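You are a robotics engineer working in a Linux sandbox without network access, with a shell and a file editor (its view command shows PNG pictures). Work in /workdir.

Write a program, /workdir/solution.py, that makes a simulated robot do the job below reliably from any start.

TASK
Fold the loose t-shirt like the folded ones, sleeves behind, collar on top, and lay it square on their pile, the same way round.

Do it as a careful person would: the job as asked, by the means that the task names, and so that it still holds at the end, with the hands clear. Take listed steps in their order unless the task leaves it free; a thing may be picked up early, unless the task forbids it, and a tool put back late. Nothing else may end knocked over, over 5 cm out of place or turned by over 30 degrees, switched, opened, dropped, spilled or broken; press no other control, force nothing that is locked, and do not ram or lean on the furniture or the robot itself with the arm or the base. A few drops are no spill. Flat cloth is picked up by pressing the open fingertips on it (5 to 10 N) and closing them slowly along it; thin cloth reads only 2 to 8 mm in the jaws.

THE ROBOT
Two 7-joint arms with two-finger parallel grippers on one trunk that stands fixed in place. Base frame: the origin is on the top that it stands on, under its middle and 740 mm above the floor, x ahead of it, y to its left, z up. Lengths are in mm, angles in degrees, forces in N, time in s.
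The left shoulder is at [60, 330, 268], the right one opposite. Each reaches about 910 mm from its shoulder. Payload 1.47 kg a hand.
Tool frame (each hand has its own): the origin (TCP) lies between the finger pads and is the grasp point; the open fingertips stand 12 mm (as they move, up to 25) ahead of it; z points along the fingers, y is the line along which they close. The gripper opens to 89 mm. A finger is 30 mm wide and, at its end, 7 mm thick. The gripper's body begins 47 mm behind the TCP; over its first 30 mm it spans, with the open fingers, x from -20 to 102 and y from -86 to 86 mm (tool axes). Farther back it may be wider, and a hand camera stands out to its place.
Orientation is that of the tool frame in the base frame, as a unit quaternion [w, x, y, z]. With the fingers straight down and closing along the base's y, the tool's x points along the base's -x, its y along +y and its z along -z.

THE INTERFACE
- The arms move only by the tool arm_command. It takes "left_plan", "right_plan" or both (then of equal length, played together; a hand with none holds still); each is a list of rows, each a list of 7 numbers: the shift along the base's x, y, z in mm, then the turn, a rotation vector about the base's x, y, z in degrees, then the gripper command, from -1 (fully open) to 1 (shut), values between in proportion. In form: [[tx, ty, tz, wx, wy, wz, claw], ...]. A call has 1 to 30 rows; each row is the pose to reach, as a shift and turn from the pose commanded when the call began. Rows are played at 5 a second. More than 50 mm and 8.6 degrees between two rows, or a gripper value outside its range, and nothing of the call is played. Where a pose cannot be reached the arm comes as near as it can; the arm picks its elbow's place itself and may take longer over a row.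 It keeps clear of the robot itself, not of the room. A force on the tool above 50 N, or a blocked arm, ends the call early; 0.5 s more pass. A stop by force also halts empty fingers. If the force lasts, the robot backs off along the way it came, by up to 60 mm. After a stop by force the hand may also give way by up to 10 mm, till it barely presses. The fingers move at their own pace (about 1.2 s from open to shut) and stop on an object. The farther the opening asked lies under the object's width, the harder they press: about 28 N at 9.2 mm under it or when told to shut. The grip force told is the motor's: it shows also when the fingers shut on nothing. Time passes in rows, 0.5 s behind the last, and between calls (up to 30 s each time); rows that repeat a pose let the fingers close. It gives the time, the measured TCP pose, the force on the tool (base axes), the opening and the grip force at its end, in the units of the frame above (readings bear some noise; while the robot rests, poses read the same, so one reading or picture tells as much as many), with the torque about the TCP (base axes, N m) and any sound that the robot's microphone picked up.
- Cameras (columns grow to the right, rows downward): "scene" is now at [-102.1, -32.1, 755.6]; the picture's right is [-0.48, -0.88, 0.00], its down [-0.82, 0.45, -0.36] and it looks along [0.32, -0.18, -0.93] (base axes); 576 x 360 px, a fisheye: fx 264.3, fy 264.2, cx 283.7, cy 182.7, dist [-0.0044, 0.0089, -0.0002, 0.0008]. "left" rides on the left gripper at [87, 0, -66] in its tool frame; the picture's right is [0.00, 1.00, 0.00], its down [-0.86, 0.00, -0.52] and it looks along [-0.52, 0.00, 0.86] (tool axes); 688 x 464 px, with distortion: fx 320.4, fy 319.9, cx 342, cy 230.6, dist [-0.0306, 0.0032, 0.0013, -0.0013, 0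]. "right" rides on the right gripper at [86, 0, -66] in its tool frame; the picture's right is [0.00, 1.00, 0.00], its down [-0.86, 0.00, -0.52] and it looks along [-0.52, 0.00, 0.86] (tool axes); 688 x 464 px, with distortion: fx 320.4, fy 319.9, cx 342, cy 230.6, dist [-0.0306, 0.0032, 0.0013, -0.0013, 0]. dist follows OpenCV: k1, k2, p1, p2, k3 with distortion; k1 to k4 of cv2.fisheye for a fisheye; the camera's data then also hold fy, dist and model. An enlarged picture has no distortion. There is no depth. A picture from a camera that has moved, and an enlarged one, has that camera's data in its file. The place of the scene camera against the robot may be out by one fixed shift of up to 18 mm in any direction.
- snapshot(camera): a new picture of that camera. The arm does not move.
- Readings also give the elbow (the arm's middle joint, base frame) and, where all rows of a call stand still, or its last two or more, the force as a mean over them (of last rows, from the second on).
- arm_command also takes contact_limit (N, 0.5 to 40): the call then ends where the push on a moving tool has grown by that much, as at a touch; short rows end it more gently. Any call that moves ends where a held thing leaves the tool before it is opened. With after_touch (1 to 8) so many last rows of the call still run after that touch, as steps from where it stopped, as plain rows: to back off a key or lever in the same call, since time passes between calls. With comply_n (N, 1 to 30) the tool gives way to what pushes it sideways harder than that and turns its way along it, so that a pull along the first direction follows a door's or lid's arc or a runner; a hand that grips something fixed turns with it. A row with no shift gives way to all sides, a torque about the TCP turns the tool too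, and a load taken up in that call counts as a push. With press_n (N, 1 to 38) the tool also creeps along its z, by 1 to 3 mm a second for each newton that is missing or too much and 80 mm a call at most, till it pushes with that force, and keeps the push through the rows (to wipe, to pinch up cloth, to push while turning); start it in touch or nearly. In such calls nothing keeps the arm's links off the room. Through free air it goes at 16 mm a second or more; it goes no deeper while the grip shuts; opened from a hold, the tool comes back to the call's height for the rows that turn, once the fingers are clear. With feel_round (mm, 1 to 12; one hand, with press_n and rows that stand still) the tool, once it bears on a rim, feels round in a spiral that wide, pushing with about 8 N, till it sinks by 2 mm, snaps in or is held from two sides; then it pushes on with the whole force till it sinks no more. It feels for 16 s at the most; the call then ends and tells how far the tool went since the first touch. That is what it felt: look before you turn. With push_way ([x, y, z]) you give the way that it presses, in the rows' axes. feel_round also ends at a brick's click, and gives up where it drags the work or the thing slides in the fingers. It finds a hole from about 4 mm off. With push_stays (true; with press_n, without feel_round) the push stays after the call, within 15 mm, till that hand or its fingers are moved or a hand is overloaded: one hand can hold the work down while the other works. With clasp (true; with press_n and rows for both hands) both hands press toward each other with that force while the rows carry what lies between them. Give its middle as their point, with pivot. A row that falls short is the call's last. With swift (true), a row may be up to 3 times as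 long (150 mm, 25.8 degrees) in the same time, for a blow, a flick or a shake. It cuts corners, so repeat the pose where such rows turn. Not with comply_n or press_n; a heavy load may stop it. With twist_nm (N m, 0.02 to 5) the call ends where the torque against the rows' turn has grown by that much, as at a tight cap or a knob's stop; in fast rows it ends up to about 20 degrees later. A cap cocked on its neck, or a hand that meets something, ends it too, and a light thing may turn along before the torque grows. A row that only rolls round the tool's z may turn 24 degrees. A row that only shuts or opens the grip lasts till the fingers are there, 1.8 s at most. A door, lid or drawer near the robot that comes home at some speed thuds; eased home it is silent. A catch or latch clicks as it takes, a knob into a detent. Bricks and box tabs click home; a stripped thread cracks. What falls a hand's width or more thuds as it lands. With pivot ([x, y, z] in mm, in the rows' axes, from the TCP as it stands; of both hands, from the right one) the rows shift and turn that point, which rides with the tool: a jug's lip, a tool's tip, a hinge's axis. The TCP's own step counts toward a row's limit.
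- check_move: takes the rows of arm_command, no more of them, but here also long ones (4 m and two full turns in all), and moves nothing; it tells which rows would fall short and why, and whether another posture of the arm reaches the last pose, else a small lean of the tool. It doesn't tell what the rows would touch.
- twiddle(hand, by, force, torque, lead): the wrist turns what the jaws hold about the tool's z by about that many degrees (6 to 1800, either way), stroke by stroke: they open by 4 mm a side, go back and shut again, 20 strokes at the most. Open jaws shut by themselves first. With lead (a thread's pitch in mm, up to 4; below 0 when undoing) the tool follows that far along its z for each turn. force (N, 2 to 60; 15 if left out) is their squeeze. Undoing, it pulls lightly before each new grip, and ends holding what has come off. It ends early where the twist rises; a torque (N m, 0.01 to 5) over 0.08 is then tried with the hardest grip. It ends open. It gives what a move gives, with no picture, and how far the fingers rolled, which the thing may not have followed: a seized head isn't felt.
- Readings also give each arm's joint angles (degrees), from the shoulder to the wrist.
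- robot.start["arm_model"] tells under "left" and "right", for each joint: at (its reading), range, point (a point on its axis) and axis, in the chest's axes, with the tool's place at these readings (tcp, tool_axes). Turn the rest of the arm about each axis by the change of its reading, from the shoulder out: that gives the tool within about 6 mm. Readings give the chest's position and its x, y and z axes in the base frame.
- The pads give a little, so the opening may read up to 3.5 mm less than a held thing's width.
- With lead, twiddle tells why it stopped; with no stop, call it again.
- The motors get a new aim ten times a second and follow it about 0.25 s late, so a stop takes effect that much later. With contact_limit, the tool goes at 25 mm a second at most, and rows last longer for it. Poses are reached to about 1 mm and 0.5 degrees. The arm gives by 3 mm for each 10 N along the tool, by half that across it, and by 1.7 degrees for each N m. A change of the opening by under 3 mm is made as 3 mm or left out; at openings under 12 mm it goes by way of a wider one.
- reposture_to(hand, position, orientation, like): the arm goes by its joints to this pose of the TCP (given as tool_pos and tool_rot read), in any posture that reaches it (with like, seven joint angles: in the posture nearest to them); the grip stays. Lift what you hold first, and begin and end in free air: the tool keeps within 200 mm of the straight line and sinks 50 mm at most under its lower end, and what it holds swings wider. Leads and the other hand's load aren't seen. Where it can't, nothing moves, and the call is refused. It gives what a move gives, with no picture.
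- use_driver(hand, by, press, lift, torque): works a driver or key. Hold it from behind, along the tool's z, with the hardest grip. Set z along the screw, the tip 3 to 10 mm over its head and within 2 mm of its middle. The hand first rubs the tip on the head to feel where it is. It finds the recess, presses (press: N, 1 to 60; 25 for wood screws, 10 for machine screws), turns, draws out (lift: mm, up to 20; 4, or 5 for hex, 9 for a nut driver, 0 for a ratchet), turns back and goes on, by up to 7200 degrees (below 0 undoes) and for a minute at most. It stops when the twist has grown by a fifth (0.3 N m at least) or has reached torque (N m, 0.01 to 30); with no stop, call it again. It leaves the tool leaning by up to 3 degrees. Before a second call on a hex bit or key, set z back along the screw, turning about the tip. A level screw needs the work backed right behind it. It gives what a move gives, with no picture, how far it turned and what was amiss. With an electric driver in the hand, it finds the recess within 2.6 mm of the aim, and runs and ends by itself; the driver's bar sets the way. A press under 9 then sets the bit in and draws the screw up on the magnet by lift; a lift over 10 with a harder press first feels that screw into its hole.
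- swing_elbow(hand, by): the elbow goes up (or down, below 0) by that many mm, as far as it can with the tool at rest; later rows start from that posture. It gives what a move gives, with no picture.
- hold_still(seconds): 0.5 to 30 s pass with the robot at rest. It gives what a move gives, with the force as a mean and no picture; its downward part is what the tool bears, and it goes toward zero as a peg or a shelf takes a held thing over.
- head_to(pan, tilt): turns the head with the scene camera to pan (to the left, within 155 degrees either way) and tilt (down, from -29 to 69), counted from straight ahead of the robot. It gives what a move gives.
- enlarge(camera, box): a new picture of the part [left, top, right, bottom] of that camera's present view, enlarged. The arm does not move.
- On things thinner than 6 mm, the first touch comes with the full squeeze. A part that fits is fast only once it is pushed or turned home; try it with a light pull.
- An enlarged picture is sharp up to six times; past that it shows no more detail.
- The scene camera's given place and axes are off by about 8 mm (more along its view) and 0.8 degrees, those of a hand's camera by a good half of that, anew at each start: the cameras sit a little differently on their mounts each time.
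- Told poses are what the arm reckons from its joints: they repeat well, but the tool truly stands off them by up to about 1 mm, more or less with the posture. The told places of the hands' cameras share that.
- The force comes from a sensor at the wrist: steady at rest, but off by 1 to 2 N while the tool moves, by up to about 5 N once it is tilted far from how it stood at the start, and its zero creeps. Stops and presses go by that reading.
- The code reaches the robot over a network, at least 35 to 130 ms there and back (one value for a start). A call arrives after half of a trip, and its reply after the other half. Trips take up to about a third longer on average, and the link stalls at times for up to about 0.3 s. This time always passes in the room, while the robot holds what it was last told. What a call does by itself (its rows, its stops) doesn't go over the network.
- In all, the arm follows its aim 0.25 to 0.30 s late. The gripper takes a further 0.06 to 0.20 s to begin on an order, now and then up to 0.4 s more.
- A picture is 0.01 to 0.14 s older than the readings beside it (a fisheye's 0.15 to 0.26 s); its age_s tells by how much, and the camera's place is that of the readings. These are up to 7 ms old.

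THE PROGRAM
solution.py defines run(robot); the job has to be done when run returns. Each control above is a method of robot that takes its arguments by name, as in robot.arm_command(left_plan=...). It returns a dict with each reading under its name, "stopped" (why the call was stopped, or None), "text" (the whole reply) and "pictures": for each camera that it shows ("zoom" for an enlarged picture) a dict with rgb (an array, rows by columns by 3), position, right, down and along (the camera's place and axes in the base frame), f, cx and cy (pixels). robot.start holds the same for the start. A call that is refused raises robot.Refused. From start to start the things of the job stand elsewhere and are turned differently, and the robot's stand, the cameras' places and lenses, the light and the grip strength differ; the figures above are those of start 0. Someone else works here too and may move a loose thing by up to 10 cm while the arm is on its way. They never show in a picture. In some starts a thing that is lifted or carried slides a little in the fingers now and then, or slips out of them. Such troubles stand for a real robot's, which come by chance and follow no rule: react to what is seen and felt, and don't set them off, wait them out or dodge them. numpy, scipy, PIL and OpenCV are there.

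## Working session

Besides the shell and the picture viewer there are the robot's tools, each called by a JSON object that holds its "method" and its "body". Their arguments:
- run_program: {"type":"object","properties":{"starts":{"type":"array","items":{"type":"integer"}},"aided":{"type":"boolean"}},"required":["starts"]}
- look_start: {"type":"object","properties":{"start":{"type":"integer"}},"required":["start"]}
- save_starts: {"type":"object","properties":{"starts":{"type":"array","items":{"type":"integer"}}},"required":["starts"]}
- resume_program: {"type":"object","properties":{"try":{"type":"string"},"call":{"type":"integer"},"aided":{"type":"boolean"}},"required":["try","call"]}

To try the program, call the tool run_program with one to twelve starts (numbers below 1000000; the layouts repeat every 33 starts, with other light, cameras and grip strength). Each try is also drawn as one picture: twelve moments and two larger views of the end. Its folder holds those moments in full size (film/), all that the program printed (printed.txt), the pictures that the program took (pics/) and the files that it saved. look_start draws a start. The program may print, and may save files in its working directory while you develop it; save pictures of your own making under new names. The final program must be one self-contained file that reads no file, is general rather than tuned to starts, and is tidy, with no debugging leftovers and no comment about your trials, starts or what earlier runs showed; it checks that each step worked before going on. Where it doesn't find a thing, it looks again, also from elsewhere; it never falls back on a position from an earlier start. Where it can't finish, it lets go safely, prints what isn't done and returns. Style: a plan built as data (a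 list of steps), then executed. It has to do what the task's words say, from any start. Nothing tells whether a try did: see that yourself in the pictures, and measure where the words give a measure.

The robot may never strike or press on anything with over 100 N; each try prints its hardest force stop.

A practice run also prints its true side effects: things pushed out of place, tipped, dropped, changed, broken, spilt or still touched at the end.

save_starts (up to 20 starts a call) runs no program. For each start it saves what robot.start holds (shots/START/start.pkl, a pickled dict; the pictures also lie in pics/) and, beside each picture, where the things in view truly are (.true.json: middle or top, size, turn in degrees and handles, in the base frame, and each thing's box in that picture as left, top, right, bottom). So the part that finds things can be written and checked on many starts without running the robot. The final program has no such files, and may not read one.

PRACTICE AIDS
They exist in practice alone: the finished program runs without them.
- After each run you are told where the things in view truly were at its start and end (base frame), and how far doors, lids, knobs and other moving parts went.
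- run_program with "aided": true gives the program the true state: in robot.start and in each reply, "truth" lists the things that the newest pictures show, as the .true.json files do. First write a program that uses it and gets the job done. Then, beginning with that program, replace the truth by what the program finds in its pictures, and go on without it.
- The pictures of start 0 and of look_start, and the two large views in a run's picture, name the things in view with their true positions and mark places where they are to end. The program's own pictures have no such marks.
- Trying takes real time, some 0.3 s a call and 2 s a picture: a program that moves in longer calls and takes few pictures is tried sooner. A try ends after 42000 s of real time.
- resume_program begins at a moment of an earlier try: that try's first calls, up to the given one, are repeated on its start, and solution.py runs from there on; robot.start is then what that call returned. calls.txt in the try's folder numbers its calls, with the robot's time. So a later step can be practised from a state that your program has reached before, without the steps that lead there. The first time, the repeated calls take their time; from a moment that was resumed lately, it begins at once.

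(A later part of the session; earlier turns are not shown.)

```bash
cd /workdir; cat src/e_job.py; cat src/tune.py; cat dev/h_var.py dev/hook.py dev/h_fault.py
```

```text
# ---------------------------------------------------------------- the job

class Job:
    """The steps of the job, and what they have found out so far."""

    def __init__(self, robot):
        self.arms = Arms(robot)
        self.eye = Eye(self.arms)
        self.table_end, self.walled = None, False
        self.pile = None         # where the pile is now
        self.home = None         # where it stood, once it has been slid from there
        self.site = None         # where the shirt is folded
        self.body = None         # where it has come to lie there
        self.leeway = 1          # scales what passes as neat; grows with every rejection
        self.inset = 0           # how much farther in a tip is pinched after a miss
        self.seen = None         # the shirt's shape, as long as nothing has touched it

    # Looking and handling.

    def shape(self, near=None, z=6):
        """Finds the loose shirt, looking from other places if need be."""
        if self.seen is not None:
            return self.seen
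        near = self.site.at(0, 215) if near is None else near
        for place in (near, (330, -200), (330, 200), (200, 0)):
            for _ in range(2):
                reachable = SIDE[self.eye.hand] * np.clip(SIDE[self.eye.hand] * place[1], -90, 420)
                try:
                    view = self.eye.look(np.array([np.clip(place[0], 240, 430), reachable]))
                    self.seen = Shape(view, self.pile, self.table_end, z)
                except Trouble:
                    break
                if self.seen.whole:
                    return self.seen
                place = self.seen.middle
        if self.seen is None:
            raise Lost("the loose shirt is not to be seen")
        return self.seen

    def handle(self, *alternatives, taut=False):
        """Pinches the shirt and makes a move with it. If it slips, it is laid back."""
        self.seen = None
        paths = self.arms.stage(*alternatives)
        self.arms.pinch(paths)
        try:
            if taut:
                self.arms.play(paths, SHUT_KEY + 1, TAUT_KEY - 1)
                self.arms.pull_taut(paths, TAUT_KEY)
            self.arms.play(paths, (TAUT_KEY if taut else SHUT_KEY) + 1)
        except Trouble:
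            self.arms.put_back(paths)
            raise

    def look_at_pile(self):
        outward = bearing(self.pile.origin - BASE[self.eye.hand])
        return self.eye.look(self.pile.origin, 440, outward + np.array([0, 60, -60, 120, -120]))

    def measure_pile(self):
        piles = self.look_at_pile().piles()
        piles = [pile for pile in piles if norm(pile.origin - self.pile.origin) < 130]
        if not piles:
            raise Trouble("the pile is not to be seen")
        self.pile = piles[0]

    def stack_outline(self):
        return Shape(self.look_at_pile(), None, self.table_end, STACK_HEIGHT - 8)

    def neat(self, *measures):
        """Whether every (deviation, limit) keeps within its limit."""
        if all(abs(deviation) < limit * self.leeway for deviation, limit in measures):
            return True
        self.leeway += 0.08
        return False

    def slide(self, alternatives, force):
        """Presses the fingertips on something with `force` and slides it over the table."""
        self.seen = None
        paths = self.arms.stage(*alternatives)
        self.arms.press(paths, force)
        self.arms.play(paths, SHUT_KEY)

    def lay(self, *pairs, over=None):
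        """Ways to lay the shirt by one of these pairs; `over` says whether it is to turn over."""
        return [laying_flat(tips, self.site, self.table_end, self.walled)
                for pair in pairs for tips in shared_out(pair, self.inset)
                if over is None or turns_over(tips, self.seen.middle) == over]

    def stretch(self, pair):
        return [stretching(tips, self.site, self.table_end)
                for tips in shared_out(pair, self.inset)]

    def draw(self, tip, surface=2):
        tail = drawing_line(self.pile, self.table_end, self.walled)
        return [drawing_out(hand, tip.shifted(0, -self.inset), surface, tail) for hand in SIDE]

    def spreading_moves(self, shape, last):
        """The moves that suit how the shirt lies, best first, each with its kind.

        Drawing the shirt out brings two of its far ends to light; stretching these lets a
        third hang free; laying it by two neighbours opens the hem. If it then lies face up,
        it is turned over as it is laid by its hem or by one side.
        """
        hem = shape.hem()
        if hem:
            down = hem[0].heading + 45
            sides = [[corner, shape.end(down + turn)] for corner, turn in zip(hem, (-120, 120))]
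            for wanted in (True, False):
                if last != "hem laid":
                    yield "hem laid", self.lay(hem, over=wanted == shape.face_up)
                if shape.face_up and (wanted or last == "hem laid"):
                    yield "laid", self.lay(*sides, over=wanted)
            yield "stretched", self.stretch([shape.end(down + turn) for turn in (90, -90)])
        elif last == "stretched":
            lowest = shape.end(180)
            near, far = sorted((shape.end(90), shape.end(-90)),
                               key=lambda end: norm(end.origin - lowest.origin))
            if norm(near.origin - lowest.origin) > 150:
                yield "laid", self.lay([lowest, near])
            yield "stretched", self.stretch([lowest, far])
        elif last == "drawn":
            line, width, length = shape.box(range(45, 136, 5))
            if max(width, length) > 330:
                yield "stretched", self.stretch([
                    shape.end(line.heading + 90 * (width > length) + turn) for turn in (0, 180)])
        for tip in shape.tips():
            yield "drawn", self.draw(tip)

    def lies_flat(self, shape, allowance):
        self.body, length = shape.body(self.site)
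        wanted = min(SHIRT_LENGTH - 6, self.table_end + 15 - self.body.origin[0]) - allowance
        return length > wanted and all(shape.edge(self.body, side, 40, 340).min() > 135
                                       for side in (1, -1))

    # The steps.

    def find_pile(self):
        for (x, y), hand in product(((300, 200), (240, 500), (110, 560), (400, 330)), SIDE):
            self.eye.hand = hand
            place = np.array([x, SIDE[hand] * y])
            piles = self.eye.look(place, yaws=(0, 60 * SIDE[hand])).piles()
            if piles:
                self.pile = piles[0]
                self.eye.hand = "left" if self.pile.origin[1] > 0 else "right"
                return
        raise Trouble("the pile is not to be seen")

    def survey(self):
        ahead = np.array([575, 80 * SIDE[self.eye.hand]])
        view = self.eye.look(ahead - (105, 0))
        self.table_end, self.walled = view.table_edge(ahead)
        self.arms.walls = (-np.inf, self.table_end - 10) if self.walled else (REAR, np.inf)
        self.eye.calibrate(self.pile.at(0, -PRINT_TO_MIDDLE))
        self.table_end, _ = View(view.picture, self.eye.error).table_edge(ahead)
        self.site = folding_site(self.table_end, self.walled)
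        self.measure_pile()

    def clear_site(self):
        if abs(pile_corners(self.pile)[:, 1]).min() < SITE_HALF_WIDTH:
            self.fetch_pile()

    def fetch_pile(self):
        """Slides the pile until it is seen to stand beside the folding site."""
        self.measure_pile()
        goal = berth(self.home or self.pile)
        for _ in range(4):
            if (norm(self.pile.origin - goal.origin) < 20
                    and abs(wrap(self.pile.heading - goal.heading)) < 8):
                return
            self.home = self.home or self.pile
            try:
                self.slide(sliding(way_round_base(self.pile, goal), PILE_HEIGHT), 18)
                self.pile = goal
            except NoWay:
                raise
            except Trouble:
                hand, = self.arms.courses
                self.pile = Frame(self.arms.aim[hand][:2], self.pile.heading)
                self.arms.let_go()
            self.measure_pile()
        raise Trouble("the pile does not slide")

    def spread(self):
        """Works toward a flat shirt. A move that fails twice gives way to the next best."""
        last, misses, lays = None, 0, 0
        for _ in range(45):
            shape = self.shape()
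            if last == "hem laid" and shape.hem() and not shape.face_up:
                if self.lies_flat(shape, 4 * lays):
                    return
                lays += 1
            self.inset = 15 * (misses % 2)
            moves = [move for move in self.spreading_moves(shape, last) if move[1]]
            for kind, alternatives in moves[misses // 2:]:
                try:
                    self.handle(*alternatives, taut=kind != "drawn")
                except NoWay:
                    continue
                except Trouble as trouble:
                    print(f"The shirt was not {kind}: {trouble}.")
                    self.arms.let_go()
                    misses += 1
                else:
                    last, misses = kind, 0
                break
            else:
                raise Undone("the shirt is out of reach")
        raise Undone("the shirt will not lie flat")

    def fold_side(self, side):
        shape = self.shape()
        self.body, length = shape.body(self.body, None if side > 0 else PILE_WIDTH / 2 - 6)
        shoulder = round(length) - 90
        half_width = shape.edge(self.body, side, 40, 60).mean()
        sleeve_end = shape.edge(self.body, side, shoulder, shoulder)[0]
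        if (length < SHIRT_LENGTH - 35 or abs(half_width - HEM_WIDTH / 2) > 30
                or sleeve_end < HEM_WIDTH / 2):
            raise Undone("the shirt no longer lies flat")
        self.handle(folding_side(self.body, side, (min(175, sleeve_end - 20), shoulder),
                                 (half_width - 16, 35)))
        if abs(self.shape(z=12).edge(self.body, side, 30, 370) - PILE_WIDTH / 2 - 10).max() > 22:
            raise Undone("the side is not folded straight")

    def fold_half(self):
        shape = self.shape(z=12)
        if not shape.face_up:
            body, length = shape.body(self.body)
            if length < SHIRT_LENGTH - 35:
                raise Undone("the folded sides no longer lie flat")
            wanted = min(self.table_end - 60, 400) - body.at(0, length / 2 - 10)[0]
            self.handle(*(folding_half(body, length, pull, cost)
                          for cost, pull in enumerate(np.linspace(max(wanted, 10), 10, 4))))
        self.packet()

    def packet(self):
        """Checks the folded shirt on the table; gives its middle and its folded edge."""
        shape = self.shape(z=15)
        for mark in shape.prints(20):
            middle, width, length = shape.box(mark.heading + np.arange(-30, 31))
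            across, along = middle.local(mark.origin)
            if self.neat((width - PILE_WIDTH, 20), (length - PACKET_LENGTH, 19), (across, 16),
                         (length / 2 - along - PRINT_TO_COLLAR, 20),
                         (wrap(mark.heading - middle.heading), 15)):
                return middle, middle.shifted(0, -length / 2)
        raise Undone("the folded shirt does not match the pile")

    def turn_round(self):
        goal = packet_place(self.table_end, self.walled)
        for _ in range(4):
            middle, _ = self.packet()
            if abs(wrap(middle.heading - goal.heading)) < 20:
                return
            self.slide(turning_round(middle, goal), 5)
        raise Trouble("the folded shirt does not turn")

    def stack(self):
        middle, fold = self.packet()
        goal = self.pile.shifted(0, PACKET_LENGTH / 2 + 1 - norm(middle.origin - fold.origin))
        self.handle(*carries(fold, goal))

    def inspect(self):
        """Checks the shirt on the pile, and draws it off again unless it lies square."""
        outline = self.stack_outline()
        if any(norm(top.origin - self.pile.origin) < 3 for top in outline.view.piles()):
            raise Undone("the shirt is not on the pile")
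        middle, width, _ = outline.box(self.pile.heading + np.arange(-20, 21))
        for mark in outline.prints(STACK_HEIGHT):
            across, along = self.pile.local(mark.origin)
            if self.neat((pile_distance(self.pile, outline.points).max(), 23),
                         (abs(middle.local(outline.points)[0]).max() - width / 2, 14),
                         (across, 16), (along + 3, 20),
                         (wrap(mark.heading - self.pile.heading), 10),
                         (outline.view.roughness(self.pile), 4)):
                return
        for across, along in product((0, 50, -50), (-20, 50)):
            tips = [Frame(self.pile.at(across, along), heading) for heading in (0, 90, -90)]
            try:
                self.handle(*(way for tip in tips for way in self.draw(tip, PILE_HEIGHT + 8)))
                break
            except Trouble:
                self.arms.let_go()
        raise Undone("the shirt did not lie square on the pile")

    def restore_pile(self):
        """Pushes the pile back until it is seen to stand where it stood."""
        if not self.home:
            return
        for pushes in range(6):
            self.pile, *size = self.stack_outline().box(self.pile.heading + np.arange(-40, 41))
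            if norm(self.pile.origin - self.home.origin) < 25 + 3 * pushes:
                if max(np.subtract(size, (PILE_WIDTH, PILE_LENGTH))) > 35:
                    raise Trouble("the shirt has shifted on the pile")
                return
            stop = next_stop(self.pile, self.home)
            paths = self.arms.stage(*pushing(self.pile, stop))
            if not self.arms.descend(paths):
                raise Trouble("something is in the fingers' way")
            self.pile = stop
            self.arms.play(paths, DOWN_KEY + 1)
        raise Trouble("the pile is not back in its place")

    def withdraw(self):
        self.arms.park()


PLAN = [
    ("find the pile", Job.find_pile, ()),
    ("measure the table and the pile", Job.survey, ()),
    ("make room to fold", Job.clear_site, ()),
    ("spread the shirt out face down", Job.spread, ()),
    ("fold the left side in", Job.fold_side, (1,)),
    ("fold the right side in", Job.fold_side, (-1,)),
    ("fold the shoulders to the hem", Job.fold_half, ()),
    ("turn the shirt the pile's way round", Job.turn_round, ()),
    ("bring the pile within reach", Job.fetch_pile, ()),
    ("lay the shirt on the pile", Job.stack, ()),
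    ("check that it lies square", Job.inspect, ()),
    ("put the pile back", Job.restore_pile, ()),
    ("take the hands away", Job.withdraw, ()),
]
RESUME_AT = {Undone: Job.spread, Lost: Job.inspect}
SETBACKS = 12


def run(robot):
    job, step = Job(robot), 0
    for _ in range(SETBACKS):
        try:
            while step < len(PLAN):
                _, action, arguments = PLAN[step]
                action(job, *arguments)
                step += 1
            print("The shirt is folded and lies on the pile.")
            return
        except (Trouble, robot.Refused) as trouble:
            print(f"Setback while trying to {PLAN[step][0]}: {trouble}.")
            if type(trouble) in RESUME_AT:
                step = [action for _, action, _ in PLAN].index(RESUME_AT[type(trouble)])
        try:
            job.arms.let_go()
        except (Trouble, robot.Refused) as trouble:
            print(f"Setback while letting go: {trouble}.")
    print("Not done:", "; ".join(name for name, _, _ in PLAN[step:]) + ".")

G['limit']=9500
VAR={9:[('miss',28,0)],5:[('miss',0,-40)],30:[('carrying',12,'r'),('miss',-45,30)]}

# ================================================================ development hooks
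import time as _time, traceback as _tb, sys as _sys, builtins as _bi
np.set_printoptions(precision=1, suppress=True, linewidth=250)
_LOG = open('log.txt', 'w'); _T0 = _time.time(); G = dict(n=0, truth={}, t=0, maps=0, job=None)
def log(*a): _bi.print(*a, file=_LOG, flush=True)
def print(*a): log('PRINT', *a); _bi.print(*a)
class _R:
    def __init__(s, r): s._r = r; s.start = r.start; s.Refused = r.Refused; s.note(r.start)
    def note(s, o):
        for t in o.get('truth', []):
            if 'neck' in t: G['truth']['tee'] = t
            elif 'folded' in t['name']: G['truth']['top' if t['centre'][2] > 20 else 'low'] = t
    def __getattr__(s, name):
        def f(**k):
            t = _time.time(); G['n'] += 1
            if name == 'reposture_to' and t - _T0 > G.get('limit', 4200): raise _Stop
            try: o = getattr(s._r, name)(**k)
            except s.Refused as e: log(f"  #{G['n']} {name} REFUSED", str(e)[:200]); raise
            s.note(o); G['t'] = o.get('time', G['t'])
            hs = [h for h in SIDE if h + '_plan' in k or k.get('hand') == h]
            if hs: log(f"  #{G['n']} {name[:4]} r{_time.time()-t:.0f} t{G['t']}", *[f"{h[0]}{np.round(o[h+'_tool_pos']).astype(int).tolist()} F{o[h+'_force']} g{o[h+'_finger_gap']} q{np.round(o[h+'_joint angles']).astype(int).tolist()}".replace(', ', ',') for h in hs],
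                       *(['DQ%.0f' % abs(np.subtract(k['like'], o[hs[0] + '_joint angles'])).max()] if 'like' in k and abs(np.subtract(k['like'], o[hs[0] + '_joint angles'])).max() > 6 else []), ('STOP ' + o['stopped'][:120]) if o.get('stopped') else '')
            return o
        return f
def _wrapm(cls, name, after=None, before=None):
    old = getattr(cls, name)
    def new(self, *a, **k):
        if before: before(self, *a, **k)
        r = old(self, *a, **k)
        if after: after(self, r, *a, **k)
        return r
    setattr(cls, name, new)
Frame.__repr__ = lambda f: f"F({f.origin[0]:.1f},{f.origin[1]:.1f},{f.heading:.1f})"
def _ch(self, r, *a):
    who = [f.name for f in _tb.extract_stack()[:-2] if f.name not in ('new', 'run', 'stage', 'grip', 'handle', '<module>', '<genexpr>', '_step')][-2:]
    log(' plan', *who, 'NONE' if not r else f"cost {r[0][0]:.1f} " + ' '.join(f"{h[0]}:pc{r[0][1][h].path.cost:.1f},sw{np.degrees(r[0][1][h].swing):.0f},k{np.round(r[0][1][h].path.keys[0][:6]).astype(int).tolist()}" for h in r[0][2]))
_wrapm(Arms, 'choices', _ch)
def savemap(view, tag, z, mid=(300, 0), half=330, pts=None):
    cells, col = view.colours(np.array(mid, float), half, z)
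    im = np.clip(col * 200 / max(np.percentile(col, 85), 30), 0, 255).astype(np.uint8)[::-1, ::-1, ::-1].copy()
    if pts is not None:
        m = np.zeros(im.shape[:2], np.uint8); ij = ((cells[-1, -1] - pts) / CELL).round().astype(int); ok = ((ij >= 0) & (ij < len(m))).all(1); m[ij[ok, 0], ij[ok, 1]] = 1
        m = cv2.morphologyEx(m, cv2.MORPH_CLOSE, np.ones((2, 2)))
        cv2.drawContours(im, cv2.findContours(m, cv2.RETR_EXTERNAL, cv2.CHAIN_APPROX_NONE)[0], -1, (0, 255, 0), 1)
    G['maps'] += 1; cv2.imwrite(f"m{G['maps']:02d}_{G['n']}_{tag}.png", im)
def _sh(self, r, view, pile, end, z):
    t = G['truth'].get('tee')
    log(f" SHAPE m{G['maps']+1} #{G['n']} mid{self.middle} area{len(self.points)*4} up{self.face_up} whole{self.whole}", t and (np.array(t['own_corners']).astype(int).tolist(), t['neck'], t['lies_open'], t['top_z']))
    if t and z > 40: log(' FULL', G['truth'])
    savemap(view, G.get('step', ''), z, (300, np.clip(self.middle[1], -150, 150)), pts=self.points)
    import pickle; pickle.dump((vars(view), pile and (pile.origin, pile.heading), end, z, t), open(f"m{G['maps']:02d}.pkl", 'wb'))
_wrapm(Shape, '__init__', _sh)
def true_pile():
    t = G['truth'].get('top'); return t and Frame(t['centre'][:2], t['yaw'] + 90)
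def _mp(self, r):
    t = true_pile(); log(' PILE', self.pile, t and f"err {np.array(t.local(self.pile.origin))} {wrap(self.pile.heading-t.heading):.1f}")
_wrapm(Job, 'measure_pile', _mp)
class _Stop(Exception): pass
def _mk(name, f):
    def _step(job, *a):
        G['job'] = job; G['step'] = f.__name__
        if f.__name__ == G.get('stop'): raise _Stop
        log(f"STEP {name} #{G['n']} t{G['t']} real{_time.time()-_T0:.0f}"); f(job, *a)
        log(' STATE', dict(hand=job.eye.hand, error=job.eye.error.round(2).tolist(), **{k: v for k, v in vars(job).items() if k not in ('arms', 'eye', 'seen')}))
    _step.__name__ = f.__name__
    return _step
_run = run
def run(robot):
    r = _R(robot)
    if 'setup' in globals(): setup(r)
    for i, (n, f, a) in enumerate(PLAN):
        PLAN[i] = (n, _mk(n, f), a)
        RESUME_AT.update({k: PLAN[i][1] for k, v in RESUME_AT.items() if v is f})
    try: _run(r)
    except _Stop: pass
    except Exception: log(_tb.format_exc()); _bi.print(_tb.format_exc()[-400:])
    log(f"END t{G['t']} real{_time.time()-_T0:.0f}", G['truth'])
_wrapm(View, 'table_edge', lambda s, r, m: log(' EDGE', r))
_wrapm(Job, 'neat', lambda s, r, *m: log(' NEAT', r, np.array([x[0] for x in m], float), s.leeway))
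# self-made faults, to practise the recoveries: (move, key, hands)
def _tag(name):
    f=globals()[name]
    def g(*a,**k):
        o=f(*a,**k)
        for ps in o.values():
            for p in ps: p.kind=name
        return o
    globals()[name]=g
for _n in 'drawing_out stretching laying_flat folding_side folding_half carrying'.split(): _tag(_n)
_play=Arms.play
def _fplay(self,paths,first=1,last=None,**k):
    F=G.get('fault'); kind=getattr(list(paths.values())[0],'kind',None)
    if F and first>SHUT_KEY and last is None and kind==F[0][0]:
        _,key,hands=F.pop(0)
        if key:
            hs=[h for h in paths if h[0] in hands]; log('FAULT',kind,key,hs)
            _play(self,paths,first,key); self.send({h:[np.r_[self.aim[h][:6],g] for g in (30,30,30,0,0)] for h in hs})
            raise Trouble('it has left the tool (self-made)')
    return _play(self,paths,first,last,**k)
Arms.play=_fplay
_carries=carries
def carries(fold,goal):
    F=G.get('fault')
    if F and F[0][0]=='miss': log('FAULT',F[0]); goal=goal.shifted(*F.pop(0)[1:])
    return _carries(fold,goal)
_packet=Job.packet
def _fpacket(self):
    r=_packet(self); F=G.get('fault')
    if F and F[0][0]=='reject': log('FAULT',F.pop(0)); raise Undone('self-made')
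    return r
Job.packet=_fpacket
```

```bash
cd /workdir; cat dev/seq.py dev/lays.py dev/sub.py dev/fin.py; ls runs; ls runs/026* | head -30
```

```text
"""seq.py run width ncols starts[:first[:last]]: maps with true hem corners (blue), sleeve tips (yellow), neck (white)"""
import sys; from rl import *; import sol
run,w,n=sys.argv[1],int(sys.argv[2]),int(sys.argv[3]); rows=[]
for it in sys.argv[4:]:
    s,a,b=(it.split(':')+['',''])[:3]; r=run
    if '_' in s: r,s=s.split('_')
    fs=sorted(glob.glob(f'/workdir/runs/{r}_start{s}/m*.pkl')); a=int(a or 1); fs=fs[a-1 if a>0 else a:int(b) if b else None]; ims=[]
    for f in fs:
        v,p,end,z0,t=pickle.load(open(f,'rb')); V=View(v['picture']); vars(V).update(v)
        mid=np.array([310.,0]); sol.CELL=760/w; c,col=V.colours(mid,380,z0); k=sol.CELL; sol.CELL=2
        im=np.clip(col*200/max(np.percentile(col,85),30),0,255).astype(np.uint8)[::-1,::-1,::-1].copy()
        if t:
            for p,colr in zip([*t['own_corners'],t['neck']],[(255,80,0)]*2+[(0,255,255)]*2+[(255,255,255)]):
                q=((c[-1,-1]-p[:2])/k)[::-1].astype(int); cv2.circle(im,tuple(map(int,q)),3,colr,-1 if p[2]<12 else 1)
        im=im[int(90/k):int(660/k),:w]; lab=s+' '+glob.glob(f[:-4]+'_*.png')[0].split('/')[-1][1:-4]
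        cv2.putText(im,lab,(2,12),0,.4,(0,0,0),3); cv2.putText(im,lab,(2,12),0,.4,(0,255,255),1); ims.append(im)
    for i in range(0,len(ims),n): rows.append(np.hstack((ims[i:i+n]+[ims[0]*0]*n)[:n]))
cv2.imwrite('/workdir/view/a.png',np.vstack(rows))
import sys; from rl import *
R=[]
for run in sys.argv[1:]:
  for d in sorted(glob.glob(f'/workdir/runs/{run}_start*')):
    L=open(d+'/log.txt').read()
    for x in re.finditer('STEP fold the left',L):
        m=int(re.findall(r' SHAPE m(\d+)',L[:x.start()])[-1]); S,t=pk(f'{d}/m{m:02d}.pkl'); B,l=S.body(Frame((80,0),0)); h=S.hem()
        if not h: continue
        rest=L[x.end():].split('STEP spread')[0]; N=re.findall(r'NEAT (\w)\w+ \[(.*?)\]',rest); fmt=lambda n:n[0]+str([round(float(v)) for v in n[1].split()]).replace(' ','')
        a,b=B.local(S.points); sl=[S.edge(B,s,300,400).max() for s in (1,-1)]; ha,hb=B.local(np.array(t['own_corners'])[:2,:2])
        R.append((len(S.points)*4//1000,d[15:].replace('start','')+f':{m}','len %.0f slv %.0f %.0f skew %.0f'%(l,*sl,wrap(2*(bearing(h[0].origin-h[1].origin)-B.heading-90))/2),'twist %.0f'%ha.mean(),fmt(N[0]) if N else 'FAULT' if 'FAULT' in rest else 'UNDONE',fmt(N[-1]) if N and len(N[-1][1].split())==6 and 'FAULT' not in rest else ''))
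for r in sorted(R): print(*r)
def sub(fn,*pairs):
    fn='/workdir/'+fn; s=open(fn).read()
    for p in pairs:
        if len(p)==2:
            assert s.count(p[0])==1,(fn,p[0],s.count(p[0])); s=s.replace(*p)
        else:
            a=s.index(p[0]); b=s.index(p[1],a) if p[1] else len(s); s=s[:a]+p[2]+s[b:]
    open(fn,'w').write(s)
"""fin.py run starts: the shirt's true box against the top of the pile, from aided logs"""
import sys; from rl import *
for d in sorted(glob.glob(f'/workdir/runs/{sys.argv[1]}_start*'),key=lambda d:int(re.findall(r'start(\d+)',d)[0])):
    L=open(d+'/log.txt').read(); m=re.search(r'^END.*?(\{.*)',L,re.M)
    if not m: continue
    T=eval(m[1]); t=T['tee']; P=Frame(T['top']['centre'][:2],T['top']['yaw']+90)
    if norm(P.origin-t['centre'][:2])>80: continue
    c=np.array(t['corners']); a,l=P.local(c[:,:2]); e=norm(c[1:3,:2]-c[:2,:2]); k=re.findall(r'plan \S+ stack cost.*',L)
    print(d.split('start')[-1],'size',np.sort(e).round(),'across',np.sort(a).round(),'along',np.sort(l).round(),'neck',np.round(P.local(np.array(t['neck'][:2]))),t['neck'][2],'top',t['top_z'],re.findall(r'pc[\d.]+',k[-1]) if k else '')
if len(sys.argv)>2: print(T)
004_start0
005_start0
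005_start1
005_start12
005_start14
005_start15
005_start22
005_start24
005_start28
005_start3
005_start30
005_start4
005_start5
006_start11
006_start5
007_start1
007_start16
007_start19
007_start22
007_start30
007_start4
008_start0
008_start1
008_start12
008_start13
008_start15
008_start16
008_start19
008_start20
008_start24
008_start30
008_start4
008_start9
009_start19
011_start1
011_start19
011_start24
011_start30
011_start37
011_start4
011_start52
011_start57
011_start63
011_start67
011_start70
011_start85
012_start15
012_start29
012_start9
013_start14
013_start21
013_start28
013_start3
014_start19
014_start21
014_start28
014_start5
014_start7
014_start9
015_start10
015_start11
015_start14
015_start18
015_start2
015_start21
015_start23
015_start27
015_start28
015_start29
015_start6
015_start8
016_start0
016_start1
016_start11
016_start19
016_start21
016_start22
016_start28
016_start3
016_start30
016_start5
016_start7
016_start9
017_start0
017_start1
017_start10
017_start16
017_start17
017_start18
017_start22
017_start24
017_start3
017_start4
017_start5
017_start6
018_start10
018_start11
018_start15
018_start17
018_start21
018_start24
018_start27
018_start30
018_start4
018_start5
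018_start7
018_start9
019_start0
019_start15
019_start2
019_start28
019_start7
019_start9
020_start10
020_start11
020_start15
020_start2
020_start21
020_start22
020_start27
020_start28
020_start30
020_start4
020_start7
020_start9
021_start102
021_start104
021_start105
021_start106
021_start107
021_start112
021_start117
021_start120
021_start122
021_start128
021_start129
021_start99
022_start134
022_start137
022_start141
022_start142
022_start143
022_start144
022_start146
022_start148
022_start149
022_start151
022_start152
022_start154
023_start167
023_start170
023_start174
023_start175
023_start176
023_start177
023_start179
023_start181
023_start182
023_start184
023_start185
023_start187
024_start181
025_start181
026_start199
026_start202
026_start203
026_start207
026_start213
026_start222
026_start224
026_start225
026_start226
026_start228
026_start229
026_start230
runs/026_start199:
calls.txt
film
film.png
log.txt
m01.pkl
m01_21_spread.png
m02.pkl
m02_33_spread.png
m03.pkl
m03_47_spread.png
m04.pkl
m04_62_spread.png
m05.pkl
m05_75_fold_side.png
m06.pkl
m06_87_fold_side.png
m07.pkl
m07_102_fold_half.png
m08.pkl
m08_118_inspect.png
pics
printed.txt
solution.py

runs/026_start202:
calls.txt
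film
film.png
log.txt
```

```bash
cd /workdir/dev; python3 seq.py 026 220 8 228 207 226; grep -a -E "^ plan|PRINT|FAULT|^STEP|SHAPE" ../runs/026_start228/log.txt | grep -v look | cut -c1-70 | tail -50
```

```text
STEP fold the right side in #238 t568.2 real5444
 plan _run_code fold_side cost 3.6 l:pc0.0,swnan,k[107, -119, 130, 0, 
 SHAPE m17 #250 mid[281.8   2.1] area70900 upFalse wholeTrue ([[80, -1
STEP fold the shoulders to the hem #250 t592.8 real5584
 plan _run_code fold_half cost 1.2 l:pc0.0,swnan,k[464, 76, 131, 89, 0
 SHAPE m18 #265 mid[258.2   8.4] area40892 upTrue wholeTrue ([[236, -8
STEP turn the shirt the pile's way round #265 t628.0 real5850
STEP bring the pile within reach #265 t628.0 real5850
STEP lay the shirt on the pile #267 t630.2 real5852
FAULT ('miss', -45, 30)
 plan _run_code stack cost 13.9 l:pc2.8,swnan,k[360, 86, 134, -269, 0,
STEP check that it lies square #278 t678.4 real6223
 SHAPE m19 #282 mid[293.3 411.1] area50028 upTrue wholeTrue ([[272, 41
 plan _run_code inspect cost 1.9 l:pc0.0,swnan,k[332, 378, 180, 90, 0,
PRINT Setback while trying to check that it lies square: the shirt did
STEP spread the shirt out face down #293 t710.3 real6492
 SHAPE m20 #296 mid[ 402.1 -126.5] area45472 upFalse wholeTrue ([[388,
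 plan _run_code spread cost 0.5 l:pc0.0,swnan,k[379, 19, 132, 99, 0, 0
 SHAPE m21 #307 mid[333.6 -32. ] area49724 upFalse wholeTrue ([[392, -
 plan _run_code spread cost 1.1 l:pc0.0,swnan,k[251, 144, 132, 285, 0,
 SHAPE m22 #323 mid[379.9  38.2] area69976 upFalse wholeTrue ([[285, 2
 plan _run_code spread cost 0.9 l:pc0.0,swnan,k[301, 191, 130, 42, 0, 
 SHAPE m23 #338 mid[299.9  -8.9] area142576 upTrue wholeTrue ([[91, 14
 plan _run_code spread cost 8.3 l:pc3.0,swnan,k[94, 129, 130, 48, 10, 
 SHAPE m24 #354 mid[272.9  -7.3] area125856 upFalse wholeTrue ([[125, 
 plan _run_code spread cost 1.3 l:pc0.0,swnan,k[357, 209, 130, -33, 0,
 SHAPE m25 #369 mid[283.6  -4. ] area118908 upFalse wholeTrue ([[104, 
 plan _run_code spread cost 4.9 l:pc0.0,swnan,k[140, 139, 132, 273, 0,
 SHAPE m26 #384 mid[438.5  20. ] area53552 upFalse wholeTrue ([[324, 5
 plan _run_code spread cost 1.2 l:pc0.0,swnan,k[453, 230, 130, 0, 0, 0
 SHAPE m27 #399 mid[255.6  11.4] area116400 upFalse wholeTrue ([[80, -
 plan _run_code spread cost 7.3 l:pc3.0,swnan,k[71, 126, 130, 51, 9, 1
 SHAPE m28 #414 mid[277.7   5.4] area123364 upFalse wholeTrue ([[83, -
STEP fold the left side in #414 t1010.4 real8143
 plan _run_code fold_side cost 0.9 l:pc0.0,swnan,k[416, 147, 130, -1, 
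 SHAPE m29 #426 mid[275.6 -12.8] area95356 upFalse wholeTrue ([[76, -1
STEP fold the right side in #426 t1036.1 real8227
PRINT Setback while trying to fold the right side in: the shirt no lon
STEP spread the shirt out face down #428 t1038.4 real8228
 plan _run_code spread cost 0.7 l:pc0.0,swnan,k[93, -115, 132, -151, 0
 SHAPE m30 #440 mid[344.  -27.4] area47364 upFalse wholeTrue ([[383, -
 plan _run_code spread cost 1.0 l:pc0.0,swnan,k[345, 151, 132, 280, 0,
 SHAPE m31 #455 mid[431.5   9.8] area46560 upFalse wholeTrue ([[451, -
 plan _run_code spread cost 1.1 l:pc0.0,swnan,k[349, -84, 130, -270, 0
 SHAPE m32 #470 mid[283.6  16.4] area117528 upFalse wholeTrue ([[85, -
 plan _run_code spread cost 5.6 l:pc3.0,swnan,k[100, 133, 130, 42, 11,
 SHAPE m33 #485 mid[275.5   4. ] area120788 upFalse wholeTrue ([[80, -
 plan _run_code spread cost 1.3 l:pc0.0,swnan,k[428, 148, 132, 87, 0, 
 SHAPE m34 #499 mid[434.4  -8.8] area59332 upFalse wholeTrue ([[442, -
 plan _run_code spread cost 0.9 l:pc0.0,swnan,k[322, -26, 130, -90, 0,
```

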